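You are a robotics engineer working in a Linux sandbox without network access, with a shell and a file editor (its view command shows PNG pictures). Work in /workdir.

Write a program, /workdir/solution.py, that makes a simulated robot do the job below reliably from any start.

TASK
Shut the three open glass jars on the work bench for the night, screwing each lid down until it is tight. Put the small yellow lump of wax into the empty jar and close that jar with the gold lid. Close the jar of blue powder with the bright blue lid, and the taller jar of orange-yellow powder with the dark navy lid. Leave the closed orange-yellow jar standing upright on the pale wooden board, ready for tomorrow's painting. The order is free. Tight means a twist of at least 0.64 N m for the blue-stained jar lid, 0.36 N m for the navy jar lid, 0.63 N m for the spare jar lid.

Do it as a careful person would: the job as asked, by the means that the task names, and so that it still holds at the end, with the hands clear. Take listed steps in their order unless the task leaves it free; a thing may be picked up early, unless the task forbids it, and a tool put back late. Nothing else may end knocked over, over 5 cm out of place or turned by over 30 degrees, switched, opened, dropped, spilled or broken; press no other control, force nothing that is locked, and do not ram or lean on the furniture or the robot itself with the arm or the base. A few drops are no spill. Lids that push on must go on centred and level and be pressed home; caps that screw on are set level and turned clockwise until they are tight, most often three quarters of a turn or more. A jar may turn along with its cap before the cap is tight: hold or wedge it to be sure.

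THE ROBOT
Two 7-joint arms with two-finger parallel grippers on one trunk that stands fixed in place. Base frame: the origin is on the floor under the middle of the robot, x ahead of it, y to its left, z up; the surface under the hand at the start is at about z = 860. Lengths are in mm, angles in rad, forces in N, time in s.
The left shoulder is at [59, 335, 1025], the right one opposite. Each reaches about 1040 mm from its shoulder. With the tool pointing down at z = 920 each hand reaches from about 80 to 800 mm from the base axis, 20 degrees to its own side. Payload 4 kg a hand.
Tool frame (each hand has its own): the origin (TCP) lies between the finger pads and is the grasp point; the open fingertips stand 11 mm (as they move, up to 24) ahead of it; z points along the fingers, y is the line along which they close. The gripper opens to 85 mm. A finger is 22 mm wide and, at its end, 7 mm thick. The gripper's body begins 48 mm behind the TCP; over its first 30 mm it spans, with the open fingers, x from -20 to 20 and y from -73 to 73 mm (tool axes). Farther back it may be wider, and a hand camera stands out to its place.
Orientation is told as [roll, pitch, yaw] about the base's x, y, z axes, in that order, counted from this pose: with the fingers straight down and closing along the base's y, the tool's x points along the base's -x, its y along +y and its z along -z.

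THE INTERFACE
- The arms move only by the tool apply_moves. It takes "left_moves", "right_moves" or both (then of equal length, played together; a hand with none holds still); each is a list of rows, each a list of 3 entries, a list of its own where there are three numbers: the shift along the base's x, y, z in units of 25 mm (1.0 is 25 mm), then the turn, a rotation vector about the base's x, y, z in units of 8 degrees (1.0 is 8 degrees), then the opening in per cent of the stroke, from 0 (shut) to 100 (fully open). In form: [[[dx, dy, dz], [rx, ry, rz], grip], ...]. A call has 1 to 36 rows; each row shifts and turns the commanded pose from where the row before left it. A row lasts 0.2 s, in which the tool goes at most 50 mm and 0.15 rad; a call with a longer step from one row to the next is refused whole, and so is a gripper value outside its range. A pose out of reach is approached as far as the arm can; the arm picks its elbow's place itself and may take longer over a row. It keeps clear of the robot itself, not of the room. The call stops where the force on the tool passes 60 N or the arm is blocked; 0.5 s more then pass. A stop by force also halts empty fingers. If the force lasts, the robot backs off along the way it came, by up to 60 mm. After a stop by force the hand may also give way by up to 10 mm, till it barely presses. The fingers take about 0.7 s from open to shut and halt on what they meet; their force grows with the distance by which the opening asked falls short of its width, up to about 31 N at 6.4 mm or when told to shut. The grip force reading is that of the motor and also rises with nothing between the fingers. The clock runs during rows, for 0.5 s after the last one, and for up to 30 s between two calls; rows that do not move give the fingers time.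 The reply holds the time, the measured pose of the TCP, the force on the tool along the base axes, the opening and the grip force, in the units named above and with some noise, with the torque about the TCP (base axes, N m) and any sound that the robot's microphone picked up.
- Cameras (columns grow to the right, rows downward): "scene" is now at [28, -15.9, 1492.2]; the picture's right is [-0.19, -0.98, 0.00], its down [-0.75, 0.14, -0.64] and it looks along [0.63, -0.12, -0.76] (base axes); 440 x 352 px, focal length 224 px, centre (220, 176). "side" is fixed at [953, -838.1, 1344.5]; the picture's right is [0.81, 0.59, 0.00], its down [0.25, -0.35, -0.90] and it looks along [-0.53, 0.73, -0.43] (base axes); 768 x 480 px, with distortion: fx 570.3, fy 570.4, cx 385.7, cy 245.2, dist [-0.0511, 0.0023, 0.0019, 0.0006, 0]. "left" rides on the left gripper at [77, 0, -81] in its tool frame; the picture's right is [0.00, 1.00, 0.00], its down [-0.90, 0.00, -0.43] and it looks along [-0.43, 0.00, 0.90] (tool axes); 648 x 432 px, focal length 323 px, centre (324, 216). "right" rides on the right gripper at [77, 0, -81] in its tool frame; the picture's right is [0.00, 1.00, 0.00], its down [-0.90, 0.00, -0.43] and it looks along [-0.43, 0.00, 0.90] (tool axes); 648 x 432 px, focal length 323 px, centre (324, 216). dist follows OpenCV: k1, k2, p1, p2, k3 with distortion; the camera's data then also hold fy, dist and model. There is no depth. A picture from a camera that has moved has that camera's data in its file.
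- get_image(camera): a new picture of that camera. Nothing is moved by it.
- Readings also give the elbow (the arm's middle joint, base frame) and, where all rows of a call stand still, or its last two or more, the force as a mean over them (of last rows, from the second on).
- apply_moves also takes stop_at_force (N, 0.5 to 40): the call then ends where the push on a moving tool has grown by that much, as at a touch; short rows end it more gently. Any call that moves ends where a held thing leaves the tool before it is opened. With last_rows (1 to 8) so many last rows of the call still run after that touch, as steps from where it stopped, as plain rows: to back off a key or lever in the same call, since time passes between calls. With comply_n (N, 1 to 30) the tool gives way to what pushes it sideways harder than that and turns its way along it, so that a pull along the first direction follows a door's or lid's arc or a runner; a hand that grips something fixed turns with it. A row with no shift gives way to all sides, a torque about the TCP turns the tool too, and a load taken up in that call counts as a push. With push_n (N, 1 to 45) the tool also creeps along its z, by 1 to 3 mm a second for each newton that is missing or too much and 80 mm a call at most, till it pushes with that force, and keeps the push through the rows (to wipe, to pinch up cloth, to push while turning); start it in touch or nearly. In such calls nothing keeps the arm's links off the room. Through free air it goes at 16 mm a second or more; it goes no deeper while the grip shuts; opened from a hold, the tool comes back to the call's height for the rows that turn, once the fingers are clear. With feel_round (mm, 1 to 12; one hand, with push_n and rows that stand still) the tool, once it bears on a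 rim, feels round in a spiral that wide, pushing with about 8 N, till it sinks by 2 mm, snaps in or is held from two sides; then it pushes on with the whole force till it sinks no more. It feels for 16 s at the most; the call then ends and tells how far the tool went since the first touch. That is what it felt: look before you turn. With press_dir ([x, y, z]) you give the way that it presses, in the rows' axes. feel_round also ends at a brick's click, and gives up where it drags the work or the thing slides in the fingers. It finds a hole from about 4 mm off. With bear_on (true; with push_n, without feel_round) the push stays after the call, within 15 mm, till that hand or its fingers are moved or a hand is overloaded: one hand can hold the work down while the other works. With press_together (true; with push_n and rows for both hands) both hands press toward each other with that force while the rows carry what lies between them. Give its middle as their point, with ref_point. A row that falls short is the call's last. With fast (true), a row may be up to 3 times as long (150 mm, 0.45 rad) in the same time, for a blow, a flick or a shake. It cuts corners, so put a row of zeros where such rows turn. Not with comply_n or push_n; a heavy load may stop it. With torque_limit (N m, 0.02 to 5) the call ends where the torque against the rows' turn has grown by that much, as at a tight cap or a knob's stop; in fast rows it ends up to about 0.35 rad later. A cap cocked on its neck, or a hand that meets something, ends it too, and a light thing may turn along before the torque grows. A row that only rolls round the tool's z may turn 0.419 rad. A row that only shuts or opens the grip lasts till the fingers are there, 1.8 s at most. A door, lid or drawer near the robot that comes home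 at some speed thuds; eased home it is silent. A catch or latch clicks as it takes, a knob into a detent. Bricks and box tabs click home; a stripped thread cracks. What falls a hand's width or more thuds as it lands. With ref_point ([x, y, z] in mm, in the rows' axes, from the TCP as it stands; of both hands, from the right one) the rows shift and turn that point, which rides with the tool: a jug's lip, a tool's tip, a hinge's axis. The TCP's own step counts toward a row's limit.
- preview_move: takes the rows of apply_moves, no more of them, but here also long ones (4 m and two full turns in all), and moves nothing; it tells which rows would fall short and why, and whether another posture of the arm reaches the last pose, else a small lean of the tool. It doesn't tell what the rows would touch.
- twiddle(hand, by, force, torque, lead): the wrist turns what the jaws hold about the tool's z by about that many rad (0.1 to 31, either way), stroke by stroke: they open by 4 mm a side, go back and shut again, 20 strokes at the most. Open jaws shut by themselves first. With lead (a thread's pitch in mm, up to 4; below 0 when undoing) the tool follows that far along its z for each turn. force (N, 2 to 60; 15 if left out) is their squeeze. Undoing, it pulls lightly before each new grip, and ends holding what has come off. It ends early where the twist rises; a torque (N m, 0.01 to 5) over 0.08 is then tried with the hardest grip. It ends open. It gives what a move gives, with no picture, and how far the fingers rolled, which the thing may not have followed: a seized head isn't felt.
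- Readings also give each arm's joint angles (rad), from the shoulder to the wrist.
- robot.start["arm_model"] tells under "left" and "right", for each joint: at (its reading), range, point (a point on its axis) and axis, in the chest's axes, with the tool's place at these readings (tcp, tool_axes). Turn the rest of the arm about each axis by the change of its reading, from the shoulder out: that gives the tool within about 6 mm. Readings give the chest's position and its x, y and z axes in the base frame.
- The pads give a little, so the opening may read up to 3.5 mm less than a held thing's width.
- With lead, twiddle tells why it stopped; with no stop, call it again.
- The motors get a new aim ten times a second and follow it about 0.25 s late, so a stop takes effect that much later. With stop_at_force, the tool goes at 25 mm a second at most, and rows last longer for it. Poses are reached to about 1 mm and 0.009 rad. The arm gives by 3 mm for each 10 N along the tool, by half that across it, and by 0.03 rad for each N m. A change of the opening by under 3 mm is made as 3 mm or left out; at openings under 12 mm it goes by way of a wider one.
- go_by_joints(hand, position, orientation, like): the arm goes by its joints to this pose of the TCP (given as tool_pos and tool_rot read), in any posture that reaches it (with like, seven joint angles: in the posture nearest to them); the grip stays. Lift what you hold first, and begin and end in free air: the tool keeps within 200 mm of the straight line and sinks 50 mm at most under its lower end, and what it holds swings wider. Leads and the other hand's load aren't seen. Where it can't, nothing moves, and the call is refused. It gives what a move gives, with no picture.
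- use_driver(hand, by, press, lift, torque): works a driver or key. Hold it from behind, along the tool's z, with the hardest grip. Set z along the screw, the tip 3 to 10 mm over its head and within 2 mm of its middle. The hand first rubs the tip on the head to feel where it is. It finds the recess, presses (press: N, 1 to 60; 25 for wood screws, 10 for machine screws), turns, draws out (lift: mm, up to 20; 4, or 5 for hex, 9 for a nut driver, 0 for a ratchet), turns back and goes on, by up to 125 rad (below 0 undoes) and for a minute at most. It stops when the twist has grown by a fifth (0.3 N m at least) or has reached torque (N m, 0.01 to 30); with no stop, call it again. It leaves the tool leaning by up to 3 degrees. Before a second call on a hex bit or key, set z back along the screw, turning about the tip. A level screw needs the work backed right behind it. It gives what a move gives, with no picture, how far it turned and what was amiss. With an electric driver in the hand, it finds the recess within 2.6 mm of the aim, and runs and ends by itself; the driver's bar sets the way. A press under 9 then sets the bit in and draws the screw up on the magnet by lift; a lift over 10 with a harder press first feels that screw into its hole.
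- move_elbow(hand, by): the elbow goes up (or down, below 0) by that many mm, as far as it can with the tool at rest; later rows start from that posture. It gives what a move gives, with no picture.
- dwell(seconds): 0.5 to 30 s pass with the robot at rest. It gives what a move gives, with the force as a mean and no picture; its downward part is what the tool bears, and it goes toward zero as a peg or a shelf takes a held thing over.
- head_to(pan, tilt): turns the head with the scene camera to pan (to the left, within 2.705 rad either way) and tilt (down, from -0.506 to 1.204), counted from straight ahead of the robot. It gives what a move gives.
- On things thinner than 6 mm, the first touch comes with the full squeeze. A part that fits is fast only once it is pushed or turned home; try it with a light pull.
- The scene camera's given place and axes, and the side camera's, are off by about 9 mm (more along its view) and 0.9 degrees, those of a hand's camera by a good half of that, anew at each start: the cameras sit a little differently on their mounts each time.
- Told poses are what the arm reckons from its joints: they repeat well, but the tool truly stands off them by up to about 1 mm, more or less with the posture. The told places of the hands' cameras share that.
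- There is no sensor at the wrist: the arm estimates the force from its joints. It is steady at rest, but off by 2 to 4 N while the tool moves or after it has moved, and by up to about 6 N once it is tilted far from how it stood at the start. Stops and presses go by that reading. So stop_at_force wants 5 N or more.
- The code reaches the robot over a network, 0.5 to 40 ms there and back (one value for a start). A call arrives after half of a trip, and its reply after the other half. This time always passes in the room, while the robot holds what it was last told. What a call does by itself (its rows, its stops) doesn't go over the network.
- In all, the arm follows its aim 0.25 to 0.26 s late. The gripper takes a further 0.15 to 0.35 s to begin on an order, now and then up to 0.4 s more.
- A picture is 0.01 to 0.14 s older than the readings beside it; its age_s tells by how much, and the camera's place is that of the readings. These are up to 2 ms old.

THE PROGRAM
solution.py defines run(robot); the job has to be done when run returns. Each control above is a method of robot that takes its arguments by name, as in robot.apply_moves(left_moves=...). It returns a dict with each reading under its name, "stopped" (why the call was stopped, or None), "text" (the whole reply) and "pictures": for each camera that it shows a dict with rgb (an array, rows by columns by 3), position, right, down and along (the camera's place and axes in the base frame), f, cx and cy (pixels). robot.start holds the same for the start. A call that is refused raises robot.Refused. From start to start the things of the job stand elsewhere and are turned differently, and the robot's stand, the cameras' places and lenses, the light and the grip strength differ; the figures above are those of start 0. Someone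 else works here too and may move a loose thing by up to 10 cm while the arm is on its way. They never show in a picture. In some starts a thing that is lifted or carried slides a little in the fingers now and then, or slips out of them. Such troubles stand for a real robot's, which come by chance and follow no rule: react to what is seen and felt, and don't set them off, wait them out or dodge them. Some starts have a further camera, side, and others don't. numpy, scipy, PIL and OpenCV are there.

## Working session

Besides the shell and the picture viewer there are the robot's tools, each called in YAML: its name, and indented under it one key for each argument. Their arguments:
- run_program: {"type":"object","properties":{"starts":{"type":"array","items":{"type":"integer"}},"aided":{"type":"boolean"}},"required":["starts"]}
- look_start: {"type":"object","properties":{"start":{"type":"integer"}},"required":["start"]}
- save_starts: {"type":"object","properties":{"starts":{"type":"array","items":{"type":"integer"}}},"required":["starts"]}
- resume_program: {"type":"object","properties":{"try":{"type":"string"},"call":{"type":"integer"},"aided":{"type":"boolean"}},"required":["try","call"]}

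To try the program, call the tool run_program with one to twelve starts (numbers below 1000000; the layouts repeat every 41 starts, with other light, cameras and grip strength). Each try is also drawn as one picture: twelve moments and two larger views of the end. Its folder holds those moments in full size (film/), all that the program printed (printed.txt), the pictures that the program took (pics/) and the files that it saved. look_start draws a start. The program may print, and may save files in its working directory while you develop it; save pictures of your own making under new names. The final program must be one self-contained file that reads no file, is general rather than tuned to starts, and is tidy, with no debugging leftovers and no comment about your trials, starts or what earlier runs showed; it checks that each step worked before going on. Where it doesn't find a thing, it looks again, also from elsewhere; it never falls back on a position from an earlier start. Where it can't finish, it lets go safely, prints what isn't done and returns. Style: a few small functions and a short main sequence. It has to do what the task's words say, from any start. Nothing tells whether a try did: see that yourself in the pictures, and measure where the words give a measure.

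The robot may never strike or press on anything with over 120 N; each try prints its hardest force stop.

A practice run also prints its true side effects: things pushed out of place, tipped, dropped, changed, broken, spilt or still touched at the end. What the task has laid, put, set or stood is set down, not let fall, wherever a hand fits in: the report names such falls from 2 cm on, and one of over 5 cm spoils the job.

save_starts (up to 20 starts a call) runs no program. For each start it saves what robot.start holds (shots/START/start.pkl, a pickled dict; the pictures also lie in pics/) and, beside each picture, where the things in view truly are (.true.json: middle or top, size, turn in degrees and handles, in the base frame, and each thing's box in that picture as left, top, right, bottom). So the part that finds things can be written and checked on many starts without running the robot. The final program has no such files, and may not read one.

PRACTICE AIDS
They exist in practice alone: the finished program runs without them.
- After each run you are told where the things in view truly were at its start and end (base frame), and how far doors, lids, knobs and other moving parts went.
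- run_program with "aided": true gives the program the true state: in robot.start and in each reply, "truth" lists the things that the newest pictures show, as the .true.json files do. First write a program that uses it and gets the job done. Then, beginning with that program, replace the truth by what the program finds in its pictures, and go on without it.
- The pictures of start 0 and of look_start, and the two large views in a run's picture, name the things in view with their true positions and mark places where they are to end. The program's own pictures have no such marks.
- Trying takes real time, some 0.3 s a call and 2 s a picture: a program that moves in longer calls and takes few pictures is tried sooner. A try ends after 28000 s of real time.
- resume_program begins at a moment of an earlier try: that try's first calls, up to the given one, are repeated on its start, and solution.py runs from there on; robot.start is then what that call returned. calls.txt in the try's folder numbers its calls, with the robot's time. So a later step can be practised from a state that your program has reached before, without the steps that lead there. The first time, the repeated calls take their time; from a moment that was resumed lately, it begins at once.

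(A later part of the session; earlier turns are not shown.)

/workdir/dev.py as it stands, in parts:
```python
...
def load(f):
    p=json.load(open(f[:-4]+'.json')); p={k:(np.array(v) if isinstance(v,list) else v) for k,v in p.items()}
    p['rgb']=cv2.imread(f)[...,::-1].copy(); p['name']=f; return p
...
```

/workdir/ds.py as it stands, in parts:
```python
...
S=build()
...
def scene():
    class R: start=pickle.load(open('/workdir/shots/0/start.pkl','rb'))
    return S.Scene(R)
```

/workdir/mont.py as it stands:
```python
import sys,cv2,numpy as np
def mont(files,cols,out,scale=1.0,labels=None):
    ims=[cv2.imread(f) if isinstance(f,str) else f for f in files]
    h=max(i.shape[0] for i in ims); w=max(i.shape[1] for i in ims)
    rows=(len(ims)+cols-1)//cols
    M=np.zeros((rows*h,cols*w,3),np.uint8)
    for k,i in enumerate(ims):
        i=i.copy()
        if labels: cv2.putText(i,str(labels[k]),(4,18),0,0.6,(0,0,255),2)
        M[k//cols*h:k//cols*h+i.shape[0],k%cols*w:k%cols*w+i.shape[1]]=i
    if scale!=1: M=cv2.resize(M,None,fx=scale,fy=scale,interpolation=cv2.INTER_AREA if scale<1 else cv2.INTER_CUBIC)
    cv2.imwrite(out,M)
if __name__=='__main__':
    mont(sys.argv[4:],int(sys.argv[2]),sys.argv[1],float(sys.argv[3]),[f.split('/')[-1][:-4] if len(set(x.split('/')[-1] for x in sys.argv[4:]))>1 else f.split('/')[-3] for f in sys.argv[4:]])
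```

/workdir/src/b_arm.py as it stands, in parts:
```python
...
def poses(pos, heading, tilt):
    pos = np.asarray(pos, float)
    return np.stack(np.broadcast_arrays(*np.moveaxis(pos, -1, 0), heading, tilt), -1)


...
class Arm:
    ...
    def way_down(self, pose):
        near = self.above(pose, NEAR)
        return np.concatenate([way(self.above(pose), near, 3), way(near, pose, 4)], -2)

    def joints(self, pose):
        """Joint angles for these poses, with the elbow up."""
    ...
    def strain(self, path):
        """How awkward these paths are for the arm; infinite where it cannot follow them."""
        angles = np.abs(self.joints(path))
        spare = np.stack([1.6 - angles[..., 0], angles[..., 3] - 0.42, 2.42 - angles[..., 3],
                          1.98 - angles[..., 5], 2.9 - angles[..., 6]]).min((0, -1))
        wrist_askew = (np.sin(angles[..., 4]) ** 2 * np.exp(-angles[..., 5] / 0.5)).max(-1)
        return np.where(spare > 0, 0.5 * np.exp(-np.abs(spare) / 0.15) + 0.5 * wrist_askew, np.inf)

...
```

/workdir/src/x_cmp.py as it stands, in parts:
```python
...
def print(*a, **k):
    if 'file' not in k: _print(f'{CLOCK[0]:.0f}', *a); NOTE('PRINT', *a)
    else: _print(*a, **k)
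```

```bash
cd /workdir; cat src/e_job.py; cat src/x_cmp.py src/z_truth.py
```

```text
# ---------------------------------------------------------------- taking and setting down

def need(*things):
    for thing in things:
        if thing.pos is None:
            raise Failed(f'the {thing.name} was not found')


def approach(scene, arm, thing, pose, opening=OPEN):
    """Brings the open fingers to the pose, checking on the way that the thing is still there."""
    if scene.other(arm).load is None:
        scene.other(arm).park()
    planned = thing.pos
    arm.travel(arm.above(pose))
    for last in (False, True):
        if last:
            arm.reach(arm.above(pose, NEAR))
        pose = shifted(pose, *scene.spot(thing, arm))
        if distance(thing.pos, planned) > 15:
            raise Moved(f'the {thing.name} has been moved')
    if opening != arm.opening:
        arm.jaws(opening)
    arm.reach(pose, step=5, stop_at_force=10)
    LAST(scene, arm, thing)
    return pose


def grip(arm, thing, narrowest, widest):
    arm.width = arm.jaws(0)
    if not narrowest < arm.width < widest:
        raise Failed(f'the fingers missed the {thing.name}')
    arm.load, arm.taken_at = thing, arm.pose()


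def check_load(arm):
    """Fails if the hand's load has slipped out, or down to a narrower part."""
    thing = arm.load
    if thing is None or arm.read('finger_gap') > arm.width - 3:
        return
    arm.width = arm.jaws(0)
    if arm.width < thing.radius:
        arm.load = thing.pos = None
        raise Failed(f'the {thing.name} slipped out of the fingers')
    if isinstance(thing, Jar):
        thing.pos, arm.taken_at = thing.pos - [0, 0, 35], shifted(arm.taken_at, z=35)
        raise Failed(f'the {thing.name} slid down in the fingers')


def carry(arm, *waypoints):
    """Moves the hand's load along and checks that it is still held."""
    for pose in waypoints:
        before = arm.pose()
        try:
            arm.reach(pose, step=22)
        finally:
            arm.load.pos = arm.load.pos + (arm.pose() - before)[:3]
            check_load(arm)


def bring(scene, arm, goal, *ignore):
    """Carries the hand's load to just over the goal."""
    carry(arm, *scene.plan_route(arm, goal, *ignore), arm.in_reach(shifted(goal, z=20)))


def let_go(arm):
    arm.load = None
    if arm.opening != OPEN:
        arm.jaws(min(OPEN, 2 * arm.read('finger_gap') + 5))
    arm.rise()
    if arm.opening != OPEN:
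        arm.jaws(OPEN)


def set_down(scene, arm):
    """Lowers the hand's load until the bench or the board bears it, and lets go."""
    thing = arm.load
    arm.move(shifted(arm.pose(), z=BENCH - thing.pos[2] - 40), step=3, stop_at_force=6)
    on_board = scene.board.pos is not None and distance(thing.pos, scene.board.pos) < 65
    thing.pos = np.r_[thing.pos[:2], BENCH + on_board * scene.board.height]
    let_go(arm)


def free_hands(scene):
    """Puts back whatever the hands hold and takes them out of the way."""
    for arm in scene.arms:
        with suppress(Failed, arm.robot.Refused):
            check_load(arm)
            if arm.load is not None and distance(arm.pose(), arm.taken_at) > 10:
                bring(scene, arm, arm.taken_at)
        with suppress(Failed, arm.robot.Refused):
            if arm.load is not None:
                set_down(scene, arm)
            let_go(arm)
            arm.park()


def move_jar(scene, jar, goal):
    arm, pose = scene.plan_carry(jar, goal)
    pose = approach(scene, arm, jar, pose)
    grip(arm, jar, 64, 70)
    if jar.home is None:
        jar.home = jar.pos
    bring(scene, arm, shifted(pose, *(goal - jar.pos)))
    if goal[2] > BENCH:
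        HOVER(scene, arm)
    set_down(scene, arm)
    scene.spot(jar, arm)


def make_room(scene, jar):
    """Has the jar stand where both hands can work on it."""
    spot = scene.plan_spot(jar)
    if distance(spot, jar.pos) > 5:
        move_jar(scene, jar, spot)


# ---------------------------------------------------------------- closing a jar

def hold(scene, jar):
    """Holds the jar on the bench with the right hand; gives the hand's heading."""
    make_room(scene, jar)
    heading = HOLD_HEADINGS[cheapest(scene.closing_cost(jar, jar.pos, HOLD_HEADINGS), f'hold the {jar.name}')]
    approach(scene, scene.right, jar, jar_grasp(jar, jar.pos, heading, HOLD_TILT))
    grip(scene.right, jar, 64, 70)
    jar.pos = scene.rim(jar)
    return heading


def take_lid(scene, lid, heading):
    left, picks = scene.left, poses(lid.pos + [0, 0, LID_GRASP], HEADINGS, 0)
    costs = scene.approach_cost(left, picks, OPEN, lid) + 0.2 * np.abs(HEADINGS - heading)
    left.move(approach(scene, left, lid, picks[cheapest(costs, f'take the {lid.name}')]))
    grip(left, lid, 2 * lid.radius - 3.5, 2 * lid.radius + 2)


def level(lean):
    return np.linalg.norm(lean) < deg(2.5)


def line_up(scene, lid, lean, target):
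    """Steers the held lid until the holding hand sees it level, with its lower edge at the target."""
    for _ in range(4):
        turn = STILL if level(lean) else np.r_[-lean, 0]
        scene.left.play([((target - lid.pos) / 3, turn / 3)] * 3, ref_point=(lid.pos - scene.left.pose()[:3]).tolist())
        lean = scene.see_lid(lid, target)
        if distance(lid.pos, target) < 0.6 and level(lean):
            return


def lower_lid(scene, lid, seat):
    """Lowers the held lid until it touches, and rubs it in if it stays on the rim; gives its lean."""
    scene.left.play([([0, 0, -1.5], STILL)] * 11, stop_at_force=6)
    lean = scene.see_lid(lid, seat)
    if level(lean) and lid.pos[2] > seat[2] + 1.8:
        share = np.linspace(0, 1, 17)
        spiral = np.diff(np.r_[2 * share * np.exp(4j * np.pi * share), 0])
        scene.left.play([([step.real, step.imag, 0], STILL) for step in spiral], push_n=6)
        lean = scene.see_lid(lid, seat)
    return lean


def set_lid_on(scene, jar, heading):
    """Sets the held lid level on the held jar and starts it on its thread."""
    left, lid = scene.left, jar.lid
    seat = jar.pos + [0, 0, jar.height - LID_SEAT]
    bring(scene, left, poses(seat + [0, 0, LID_GRASP], heading, 0))
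    reckoned = lid.pos[2]
    lean = scene.see_lid(lid, lid.pos)
    # A camera that sees the lid too low has seen the rim too near, along its slanting line of sight.
    if abs(error := lid.pos[2] - reckoned) < 3:
        seat = drawn_back(poses(seat, heading, 0), 1.25 * error, error)[:3]
    for _ in range(3):
        line_up(scene, lid, lean, seat + [0, 0, 9])
        lean = lower_lid(scene, lid, seat)
        if level(lean) and lid.pos[2] < seat[2] + 1.8:
            left.load, jar.capped = None, True
            scene.loose.remove(lid)
            left.play([(STILL, [0, 0, -STROKE / 10])] * 10, push_n=5)
            return
        carry(left, shifted(left.pose(), z=12))
        high_side = np.array([-lean[1], lean[0], 0]) / max(np.linalg.norm(lean), deg(2))
        seat = seat + 1.6 * high_side
    raise Failed(f'the {lid.name} does not go on')


def twist(scene):
    return (scene.left.read('torque')[2] - scene.right.read('torque')[2]) / 2


def turn_lid(scene, jar, start):
    """Takes the lid anew and turns it clockwise for one stroke; tells whether it came tight."""
    left = scene.left
    left.jaws(2 * jar.lid.radius + 12)
    left.reach(start)
    left.reach(start)
    slack, excess = twist(scene), [0]
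    if not 2 * jar.lid.radius - 3.5 < left.jaws(0) < 2 * jar.lid.radius + 2:
        raise Failed(f'the fingers missed the {jar.lid.name}')
    left.play([(STILL, [0, 0, -0.05])] * 11, torque_limit=0.4)
    # Single readings are noisy, so what they show beyond the wanted twist is summed up.
    while excess[-1] < 0.7 and left.pose()[3] > start[3] - 2 * STROKE:
        if left.play([(STILL, [0, 0, -0.035 if excess[-1] else -0.05])] + [(STILL, STILL)] * 2):
            raise Failed(f'the hand was stopped on the {jar.lid.name}')
        beyond = twist(scene) - slack - jar.tight - 0.03
        excess.append(max(0, excess[-1] + beyond))
        if beyond > 0.4:
            break
    return max(excess) > 0.3


def close(scene, jar):
    need(jar, jar.lid)
    left, heading = scene.left, hold(scene, jar)
    if jar.capped:
        over = poses(jar.pos + [0, 0, jar.height + 40], heading, 0)
        left.travel(left.above(over))
        left.reach(over)
    else:
        take_lid(scene, jar.lid, heading)
        set_lid_on(scene, jar, heading)
    start = poses(np.r_[left.pose()[:2], jar.pos[2] + jar.height + 7], heading + STROKE, 0)
    tight = any(turn_lid(scene, jar, start) for _ in range(3))
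    left.jaws(OPEN)
    left.reach(shifted(left.pose(), z=35))
    seat = jar.pos + [0, 0, jar.height - LID_SEAT]
    if not (level(scene.see_lid(jar.lid, seat)) and jar.lid.pos[2] < seat[2] + 1 and tight):
        raise Failed(f'the {jar.lid.name} is not screwed down')
    left.park()
    let_go(scene.right)
    scene.spot(jar, scene.right)


# ---------------------------------------------------------------- the job

def put_wax_in(scene):
    wax, jar = scene.wax, scene.empty
    need(wax, jar, jar.lid)
    if distance(wax.pos, jar.pos) > jar.radius:
        make_room(scene, jar)
        arm, pick, drop = scene.plan_wax()
        pick = approach(scene, arm, wax, pick, opening=28)
        arm.move(shifted(pick, z=-12), step=1.5, stop_at_force=5)
        arm.move(shifted(arm.pose(), z=0.8))
        arm.jaws(19)
        arm.jaws(13)
        grip(arm, wax, 10, 21)
        bring(scene, arm, drawn_back(drop, 60, 60))
        drop = shifted(drop, *scene.spot(jar, arm))
        carry(arm, shifted(drop, z=50), shifted(drop, z=36))
        arm.move(drop, step=3, stop_at_force=6)
        arm.load, wax.pos = None, jar.pos + [0, 0, 6]
        arm.jaws(arm.read('finger_gap') + 4)
        arm.jaws(10)
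        arm.reach(shifted(drop, z=45), step=10)
        arm.jaws(OPEN)
        arm.reach(arm.in_reach(drawn_back(drop, 70, 70)))
        scene.spot(wax, arm)
    if distance(wax.pos, jar.pos) > jar.radius:
        raise Failed('the wax is not in the jar')
    scene.loose.remove(wax)


def put_back(scene, jar):
    need(jar)
    if jar.home is not None and distance(jar.pos, jar.home) > 20:
        move_jar(scene, jar, jar.home)


def on_board(scene, jar):
    """Looks at the board and tells whether the jar stands on it."""
    scene.left.park()
    scene.right.travel(scene.plan_view(scene.right, scene.board))
    scene.spot(scene.board, scene.right, least=0.3)
    HOVER(scene, scene.right)
    if jar.pos[2] > BENCH:
        scene.spot(jar, scene.right)
    return jar.pos[2] > BENCH and distance(jar.pos, scene.board.pos) < 30


def put_on_board(scene, jar):
    need(jar, scene.board)
    if not on_board(scene, jar):
        move_jar(scene, jar, scene.board.pos + [0, 0, scene.board.height])
        if not on_board(scene, jar):
            raise Moved(f'the {jar.name} is not well on the board')


def attempt(scene, task, step, *arguments):
    """Runs a step; after a failure it frees the hands, looks the bench over and starts the step anew."""
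    look_again = scene.room is None
    for _ in range(4):
        try:
            if look_again:
                scene.survey()
            step(scene, *arguments)
            return True
        except (Failed, scene.left.robot.Refused) as trouble:
            print(f'While trying to {task}: {trouble}.')
            free_hands(scene)
            look_again = not isinstance(trouble, Moved)
    print(f'Not done: {task}.')
    return False


def run(robot):
    scene = Scene(robot)
    tall, blue, empty = scene.jars
    attempt(scene, 'close the orange-yellow jar', close, tall)
    attempt(scene, 'stand the orange-yellow jar on the board', put_on_board, tall)
    if attempt(scene, 'put the wax into the empty jar', put_wax_in):
        attempt(scene, 'close the jar with the wax', close, empty)
    else:
        print('Not done: close the jar with the wax.')
    attempt(scene, 'put the jar with the wax back', put_back, empty)
    attempt(scene, 'close the blue jar', close, blue)
    attempt(scene, 'put the blue jar back', put_back, blue)
    attempt(scene, 'leave the orange-yellow jar on the board', put_on_board, tall)
    free_hands(scene)


_spot, _rim, _lid, _find, _survey, _locate, _outline, _twist = Scene.spot, Scene.rim, Scene.see_lid, Scene.find, Scene.survey, locate, lid_outline, twist
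def err(thing, pos):
    return (pos - tpos(thing)).round(1).tolist() if TN[thing.name] in TR else ''
def locate(thing, views, *a):
    p, f = _locate(thing, views, *a); NOTE('  LOC', TAG[0], '|', thing.name, p.round(1).tolist(), 'fit', round(f, 2), 'err', err(thing, p)); return p, f
def lid_outline(lid, view, guess):
    p, l, a = _outline(lid, view, guess); j = [j for j in SC[0].jars if j.lid is lid][0]
    NOTE('  LID', lid.name, 'vs seat', (p - j.pos - [0, 0, j.height - LID_SEAT]).round(1).tolist(), 'lean', np.degrees(l).round(1).tolist(), 'agree', round(a, 2), 'err', err(lid, p), REL(j)); return p, l, a
def twist(scene):
    t = _twist(scene); NOTE('  TW', round(t, 2), REL(scene.right.load)); return t
SC = []
def survey(self): TAG[0] = 'survey'; SC[:] = [self]; _survey(self)
def spot(self, thing, arm, **k): TAG[0] = 'spot ' + thing.name + (' capped' if getattr(thing, 'capped', 0) else ''); return _spot(self, thing, arm, **k)
def rim(self, jar): TAG[0] = 'rim ' + jar.name; return _rim(self, jar)
def lid_pose(self, lid, guess): TAG[0] = 'lid ' + lid.name; return _lid(self, lid, guess)
def HOVER(scene, arm):
    TAG[0] = 'head ' + ('hover' if arm.load else 'free'); d = scene.board.pos - [28, -16, 1492]
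    arm.robot.head_to(pan=float(np.arctan2(d[1], d[0])), tilt=float(np.arctan2(-d[2], np.hypot(d[0], d[1]))))
    r = arm.robot.get_image(camera='scene'); _truth(r); p = dict(r['pictures']['scene'])
    SHOTS.append(dict(tag=TAG[0], side='scene', pic={k: v for k, v in p.items() if k != 'rgb'}, mount=np.zeros(6), truth={n: TR[n] for n in TN.values() if n in TR}, pose=arm.pose(), gap=0, t=CLOCK[0]))
    locate(scene.board, [View(p, np.zeros(6))], scene.board.pos, 130, 1)
def LAST(scene, arm, thing):
    TAG[0] = 'last ' + thing.name + (' capped' if getattr(thing, 'capped', 0) else ''); locate(thing, [arm.look()], thing.pos, 130, 1, scene.beside(thing, scene.loose))
Scene.survey, Scene.spot, Scene.rim, Scene.see_lid = survey, spot, rim, lid_pose
_print = print
def print(*a, **k):
    if 'file' not in k: _print(f'{CLOCK[0]:.0f}', *a); NOTE('PRINT', *a)
    else: _print(*a, **k)


# ======== dev hooks
import pickle, json, time
TN = {'wax': 'wax lump', 'board': 'birch painting panel', 'orange-yellow jar': 'ochre pigment jar', 'blue jar': 'blue pigment jar', 'empty jar': 'spare jar', 'navy lid': 'navy jar lid', 'bright blue lid': 'blue-stained jar lid', 'gold lid': 'spare jar lid'}
TR = {}; LOG = open('log.txt', 'w'); SHOTS = []; TAG = ['survey']; CLOCK = [0]
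def NOTE(*a): print(f'{CLOCK[0]:6.1f}', *a, file=LOG, flush=True)
def _truth(reply):
    for t in reply.get('truth', []) or []:
        o = TR.get(t['name'])
        if o and t['name'] in TN.values() and np.linalg.norm(np.subtract(o['centre'], t['centre'])) > 3:
            NOTE('   ~', t['name'], o['centre'], '->', t['centre'], t.get('yaw'), t.get('tilt'))
        TR[t['name']] = t
def REL(jar):
    if TN[jar.name] not in TR: return None
    j, l = TR[TN[jar.name]], TR[TN[jar.lid.name]]
    return (j['yaw'] - l['yaw']) % 360, j['yaw'], l['centre'], l.get('tilt'), j['centre']
_call = Arm.call
def call(self, control, **a):
    r = _call(self, control, **a); CLOCK[0] = r['time']
    extra = [x[:160] for x in r['text'].split('\n') if x and not x.startswith(('left', 'right', 'chest', 'head', 'time', 'stopped'))]
    NOTE(self.side[0], control[:5], len(a.get(self.side + '_moves', [])), self.pose()[:3].round(1).tolist(), np.degrees(self.pose()[3:]).round().tolist(), 'gap', self.read('finger_gap'), 'F', self.read('wrist_force').tolist(), 'q', self.read('joint angles').round(1).tolist(), (r['stopped'] or '')[:90], *extra)
    _truth(r); return r
Arm.call = call
def picture(self):
    r = self.robot.get_image(camera=self.side); _truth(r); p = dict(r['pictures'][self.side])
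    q = {k: v for k, v in p.items() if k != 'rgb'}
    SHOTS.append(dict(tag=TAG[0], side=self.side, pic=q, mount=self.mount.copy(), truth={n: TR[n] for n in TN.values() if n in TR}, pose=self.pose(), gap=self.read('finger_gap'), t=CLOCK[0]))
    pickle.dump(SHOTS, open('shots.pkl', 'wb')); return p
Arm.picture = picture
def tpos(thing):
    t = TR[TN[thing.name]]; return np.r_[t['centre'][:2], t['centre'][2] - thing.height / 2]
_run = run
def run(robot):
    _truth(robot.start); _run(robot)
```

```bash
cd /workdir; ls runs | tail -30; cat pl.py; cat lg.sh; cat tw.py; cat ds.py; python - <<'E'
import pickle
d=pickle.load(open('shots/5/start.pkl','rb'))
print(d['arm_model']['left'])
E
```

```text
013_start2
013_start27
013_start3
013_start6
013_start8
014_start123
014_start164
014_start205
014_start246
014_start287
014_start328
014_start41
014_start82
015_start164
015_start82
016_start164
017_start164
018_start164
019_start0
019_start13
019_start16
019_start7
020_start1
020_start2
020_start3
020_start48
021_start4
021_start5
021_start6
021_start8
# offline planning check on the survey pictures of a run
from ds import *
def replay(run):
    L=[s for s in shots(run) if s['tag']=='survey'][:14]; sc=scene(); it=iter(L)
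    for a in sc.arms:
        a.travel=lambda g:None; a.park=lambda:None; a.picture=lambda:pic(next(it)); a.robot.Refused=KeyError
        a.mount=[s for s in L if s['side']==a.side][0]['mount']
    cal=S.calibrate; S.calibrate=lambda p,m:m; sc.survey(); S.calibrate=cal
    return sc,L
f=lambda p:np.r_[p[:3],np.degrees(p[3:])].round().astype(int).tolist()
if __name__=='__main__':
  C=[]; ch=S.cheapest
  def cheapest(c,p): C.append(round(float(c.min()),2)); return ch(c,p)
  S.cheapest=cheapest
  for run in sys.argv[1:]:
    sc,L=replay(run); print(run,[(t.name[:6],None if t.pos is None else round(float(S.distance(t.pos,tp(L[-1],t.name))),1)) for t in sc.loose])
    for jar in (sc.tall,sc.empty,sc.blue):
      try:
        C.clear(); t=time.time(); home=jar.pos; spot=sc.plan_spot(jar); o=f'  {jar.name[:6]} {f(home)[:2]}->{f(spot)[:2]}'
        if S.distance(spot,home)>5: a,g=sc.plan_carry(jar,spot); o+=f' {a.side[0]}{f(g)[3:]}'; jar.pos=spot
        if jar is sc.empty: a,p,d=sc.plan_wax(); o+=f' wax {a.side[0]}{f(p)} {f(d)[3]}'; sc.loose.remove(sc.wax)
        h=S.HOLD_HEADINGS[cheapest(sc.closing_cost(jar,jar.pos,S.HOLD_HEADINGS),'hold')]; o+=f' hold {np.degrees(h):.0f}'
        sc.loose.remove(jar.lid); jar.capped=True
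        if jar is sc.tall: v=sc.plan_view(sc.right,sc.board); home=sc.board.pos+[0,0,18]; a,g=sc.plan_carry(jar,home); o+=f' board {f(v)} {a.side[0]}{f(g)[3:]}'
        jar.pos=home; print(o,C,round(time.time()-t,1))
      except S.Failed as e: print(o,'FAIL',e,C)
#!/bin/bash
# lg.sh run t0 t1
awk -v a=$2 -v b=$3 '$1+0>=a && $1+0<=b' runs/$1/log.txt | sed -E 's/ q \[[^]]*\]//; s/the force on the tool changed.*/TOUCH/; s/; the commanded.*//' | cut -c1-${4:-210}
import sys,re
for r in sys.argv[1:]:
    o=[];last=None
    for l in open(r+'/log.txt'):
        m=re.search(r'TW (\S+) (?:\((\S+), (\S+), \[.*?, (\S+)\])?',l)
        g=re.search(r' l apply (\d+) \[.*?\] \[(\S+), .*gap (\S+)',l)
        if g: last=g
        if m:
            if not o: s=float(m.group(1)); a0=float(m.group(2) or 0); j0=float(m.group(3) or 0); h0=float(last.group(2)); o=[f'{r[5:]} t{l.split()[0]} slack {s}:']
            else: o.append(f"{float(m.group(1))-s:.2f}"+(f"@{(float(m.group(2))-a0)%360:.0f}" if m.group(2) else '')); je=float(m.group(3) or 0); gp=last.group(3); h=float(last.group(2))
        elif o and (('LID' in l) or (g and float(g.group(3))>70)): print(*o,f'| hand {h0-h:.0f} jar {je-j0:.0f} gap {gp}'); o=[]
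import os,time,sys,glob,pickle,json,cv2,numpy as np
from mont import mont
import types
def build(parts=('a_head','b_arm','c_see','d_plan','e_job')):
    m=types.ModuleType('S'); sys.modules['S']=m
    exec(compile(''.join(open(f'/workdir/src/{p}.py').read() for p in parts),'S','exec'),m.__dict__); return m
S=build()
TN = {'wax': 'wax lump', 'board': 'birch painting panel', 'orange-yellow jar': 'ochre pigment jar', 'blue jar': 'blue pigment jar', 'empty jar': 'spare jar', 'navy lid': 'navy jar lid', 'bright blue lid': 'blue-stained jar lid', 'gold lid': 'spare jar lid'}
HT={'wax':10,'board':18,'orange-yellow jar':116,'blue jar':86,'empty jar':86}
def shots(run):
    L=pickle.load(open(f'{run}/shots.pkl','rb'))
    F=sorted(f for f in glob.glob(f'{run}/pics/*.png') if not os.path.basename(f).startswith('000_'))
    if len(F)!=len(L): print('count',run,len(F),len(L))
    last={s['side']:s['mount'] for s in L}
    for s,f in zip(L,F):
        s['file']=f; s['run']=run
        if s['tag']=='survey': s['mount']=last[s['side']]
    return L[:len(F)]
def pic(s): return dict(s['pic'],rgb=cv2.imread(s['file'])[...,::-1].copy())
def view(s): return S.View(pic(s),s['mount'])
def tp(s,name):
    t=s['truth'][TN[name]]; return np.r_[t['centre'][:2],t['centre'][2]-HT.get(name,10)/2]
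def scene():
    class R: start=pickle.load(open('/workdir/shots/0/start.pkl','rb'))
    return S.Scene(R)
{'at': [0.54384, -0.05428, 0.08203, 1.42262, 0.00471, 1.77378, 2.68152], 'range': [[-3.05433, 3.05433], [-2.19911, 2.19911], [-3.05433, 3.05433], [0.03491, 2.53073], [-3.05433, 3.05433], [-2.04204, 2.04204], [-3.05433, 3.05433]], 'point': [[60.0, 330.0, -128.4], [62.8, 334.6, 0.0], [56.3, 346.0, 210.1], [43.7, 346.2, 420.2], [223.7, 249.6, 462.1], [316.6, 203.3, 483.4], [316.4, 203.2, 315.9]], 'axis': [[0.0, 0.0, -1.0], [0.5174, 0.8557, 0.0], [-0.0464, 0.0281, 0.9985], [0.4456, 0.8952, -0.0045], [0.8774, -0.4357, 0.201], [0.4448, 0.8956, 0.0001], [-0.0004, 0.0003, -1.0]], 'slides': [False, False, False, False, False, False, False], 'tcp': [316.4, 203.3, 173.9], 'tool_axes': [[-1.0, 0.0008, 0.0004], [0.0008, 1.0, 0.0003], [-0.0004, 0.0003, -1.0]]}
```

```bash
cd /workdir; cat > t2.py <<'E'
from ds import *
sc=scene(); L=sc.left
print(L.shoulder)
for p in [(280,300),(280,250),(280,200),(300,300),(240,300),(200,300),(180,300)]:
    for tilt in (0,5,10,15):
        pick=S.poses(np.r_[p,879.5],np.radians([0,90,180]),np.radians(tilt))
        path=L.way_down(pick)
        j=L.joints(path)
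        print(p,tilt,'elbow',j[0,:,3].round(2),'q6',j[0,:,5].round(2), L.strain(path).round(2))
E
python t2.py; for s in 4 5 6 8; do python tw.py runs/021_start$s; done; grep -h PRINT runs/021_start*/log.txt
```

```text
[  60.   332.9 1024.8]
(280, 300) 0 elbow [1.96 2.13 2.28 2.28 2.33 2.38 2.42] q6 [1.39 1.18 0.94 0.94 0.84 0.74 0.63] [inf inf inf]
(280, 300) 5 elbow [2.02 2.19 2.34 2.34 2.39 2.45 2.49] q6 [1.33 1.11 0.86 0.86 0.76 0.64 0.53] [ inf 0.48  inf]
(280, 300) 10 elbow [2.08 2.25 2.41 2.41 2.46 2.51 2.56] q6 [1.27 1.05 0.79 0.79 0.67 0.55 0.42] [ inf 0.44  inf]
(280, 300) 15 elbow [2.14 2.31 2.47 2.47 2.53 2.58 2.64] q6 [1.22 0.99 0.71 0.71 0.59 0.46 0.31] [ inf 0.39  inf]
(280, 250) 0 elbow [1.94 2.1  2.25 2.25 2.3  2.35 2.39] q6 [1.38 1.17 0.94 0.94 0.84 0.74 0.63] [0.41 0.41 0.41]
(280, 250) 5 elbow [2.   2.16 2.31 2.31 2.36 2.41 2.46] q6 [1.32 1.1  0.86 0.86 0.76 0.65 0.54] [ inf 0.35 0.36]
(280, 250) 10 elbow [2.05 2.22 2.37 2.37 2.43 2.48 2.53] q6 [1.27 1.04 0.79 0.79 0.68 0.56 0.44] [ inf 0.29 0.5 ]
(280, 250) 15 elbow [2.11 2.28 2.44 2.44 2.49 2.54 2.59] q6 [1.22 0.99 0.73 0.73 0.61 0.48 0.35] [ inf 0.24  inf]
(280, 200) 0 elbow [1.89 2.05 2.2  2.2  2.25 2.29 2.33] q6 [1.37 1.16 0.94 0.94 0.84 0.75 0.65] [0.28 0.28 0.28]
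(280, 200) 5 elbow [1.95 2.11 2.26 2.26 2.31 2.35 2.4 ] q6 [1.31 1.1  0.86 0.86 0.76 0.66 0.56] [0.43 0.22 0.19]
(280, 200) 10 elbow [2.01 2.17 2.32 2.32 2.37 2.41 2.46] q6 [1.26 1.04 0.8  0.8  0.69 0.59 0.47] [ inf 0.17 0.21]
(280, 200) 15 elbow [2.06 2.23 2.37 2.37 2.43 2.48 2.52] q6 [1.22 1.   0.74 0.74 0.64 0.52 0.41] [ inf 0.13 0.29]
(300, 300) 0 elbow [1.92 2.09 2.23 2.23 2.28 2.33 2.37] q6 [1.38 1.17 0.94 0.94 0.84 0.74 0.64] [0.37 0.37  inf]
(300, 300) 5 elbow [1.99 2.15 2.3  2.3  2.35 2.4  2.44] q6 [1.31 1.09 0.85 0.85 0.75 0.64 0.53] [ inf 0.34  inf]
(300, 300) 10 elbow [2.05 2.22 2.37 2.37 2.42 2.47 2.52] q6 [1.24 1.02 0.77 0.77 0.66 0.54 0.42] [ inf 0.31  inf]
(300, 300) 15 elbow [2.11 2.28 2.44 2.44 2.49 2.54 2.59] q6 [1.18 0.95 0.68 0.68 0.57 0.44 0.3 ] [ inf 0.28  inf]
(240, 300) 0 elbow [2.03 2.2  2.36 2.36 2.42 2.47 2.52] q6 [1.42 1.21 0.96 0.96 0.85 0.74 0.62] [inf inf inf]
(240, 300) 5 elbow [2.08 2.25 2.41 2.41 2.47 2.53 2.59] q6 [1.38 1.16 0.9  0.9  0.79 0.66 0.53] [inf inf inf]
(240, 300) 10 elbow [2.13 2.3  2.47 2.47 2.53 2.59 2.65] q6 [1.33 1.11 0.84 0.84 0.72 0.59 0.44] [inf inf inf]
(240, 300) 15 elbow [2.17 2.35 2.53 2.53 2.59 2.66 2.72] q6 [1.3  1.07 0.79 0.79 0.66 0.52 0.35] [inf inf inf]
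(200, 300) 0 elbow [2.08 2.26 2.43 2.43 2.49 2.55 2.61] q6 [1.47 1.26 1.   1.   0.89 0.77 0.63] [inf inf inf]
(200, 300) 5 elbow [2.12 2.3  2.48 2.48 2.54 2.61 2.67] q6 [1.44 1.22 0.96 0.96 0.84 0.71 0.56] [inf inf inf]
(200, 300) 10 elbow [2.16 2.34 2.52 2.52 2.59 2.66 2.72] q6 [1.41 1.2  0.93 0.93 0.8  0.66 0.49] [inf inf inf]
(200, 300) 15 elbow [2.19 2.38 2.57 2.57 2.64 2.71 2.78] q6 [1.42 1.19 0.92 0.92 0.78 0.63 0.45] [inf inf inf]
(180, 300) 0 elbow [2.1  2.29 2.46 2.46 2.52 2.59 2.65] q6 [1.5  1.29 1.03 1.03 0.92 0.79 0.64] [inf inf inf]
(180, 300) 5 elbow [2.14 2.32 2.5  2.5  2.57 2.64 2.7 ] q6 [1.48 1.26 1.   1.   0.88 0.75 0.59] [inf inf inf]
(180, 300) 10 elbow [2.17 2.36 2.54 2.54 2.61 2.68 2.75] q6 [1.46 1.25 0.99 0.99 0.86 0.72 0.54] [inf inf inf]
(180, 300) 15 elbow [2.2  2.39 2.58 2.58 2.65 2.73 2.8 ] q6 [1.52 1.29 1.01 1.01 0.88 0.72 0.53] [inf inf inf]
021_start4 t189.0 slack -0.08: 0.26@33 0.36@35 0.36@38 0.34@41 0.36@44 0.84@43 | hand 47 jar -4 gap 62.6
021_start4 t352.2 slack -0.06: 0.38@29 0.46@31 0.52@33 0.62@36 0.60@38 0.64@41 0.60@44 0.94@44 0.84@45 0.72@45 1.29@45 | hand 54 jar -3 gap 61.6
021_start4 t476.2 slack 0.01: 0.39@28 0.46@30 0.49@33 0.57@36 0.61@39 0.67@41 0.61@43 1.02@45 0.96@45 0.88@45 | hand 51 jar -2 gap 61.9
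021_start5 t189.6 slack -0.13: 0.38@34 0.43@37 0.42@39 0.56@41 0.35@43 0.50@44 0.68@45 0.53@45 | hand 49 jar -3 gap 62.9
021_start5 t828.6 slack -0.06: 0.46@30 0.48@32 0.58@35 0.63@38 0.67@40 0.38@42 0.38@42 0.76@44 0.83@44 0.84@45 0.68@45 0.65@44 0.54@45 0.56@45 0.78@45 0.96@45 1.22@45 | hand 68 jar -15 gap 60.9
021_start6 t187.3 slack 0.15: 0.24@33 0.35@36 0.28@39 0.47@41 0.51@43 0.67@44 0.89@44 | hand 48 jar -3 gap 63.2
021_start6 t816.6 slack 0.23: 0.45@28 0.41@31 0.50@33 0.61@36 0.67@38 0.51@38 0.41@38 0.15@39 0.59@38 0.65@40 0.54@43 0.66@44 1.02@44 1.13@44 | hand 65 jar -5 gap 60.8
021_start8 t189.2 slack -0.3: 0.12@33 0.29@36 0.36@39 0.28@41 0.27@44 0.22@44 0.36@44 0.25@45 0.47@45 0.64@45 0.71@45 0.88@44 | hand 62 jar -3 gap 62.4
021_start8 t380.4 slack -0.08: 0.29@23 0.40@26 0.46@28 0.54@30 0.54@33 0.63@36 0.74@39 0.74@41 0.63@43 0.72@45 0.70@45 0.62@45 0.52@45 0.42@44 0.18@44 0.56@44 0.56@45 0.76@45 0.92@44 1.08@44 | hand 68 jar -3 gap 60.8
021_start8 t503.7 slack 0.13: 0.49@29 0.57@32 0.57@34 0.53@34 0.35@34 0.23@34 0.27@34 0.67@36 0.67@38 0.71@39 0.66@41 0.77@43 0.73@45 0.81@45 0.95@45 1.13@45 | hand 66 jar -4 gap 61.2
 338.5 PRINT While trying to close the jar with the wax: there is no room to take the gold lid.
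 472.5 PRINT While trying to close the jar with the wax: there is no room to take the gold lid.
 606.3 PRINT While trying to close the jar with the wax: there is no room to take the gold lid.
 736.4 PRINT While trying to close the jar with the wax: there is no room to take the gold lid.
 749.5 PRINT Not done: close the jar with the wax.
 310.8 PRINT While trying to close the jar with the wax: there is no room to take the gold lid.
 446.2 PRINT While trying to close the jar with the wax: there is no room to take the gold lid.
 581.8 PRINT While trying to close the jar with the wax: there is no room to take the gold lid.
 713.0 PRINT While trying to close the jar with the wax: there is no room to take the gold lid.
 727.5 PRINT Not done: close the jar with the wax.
```

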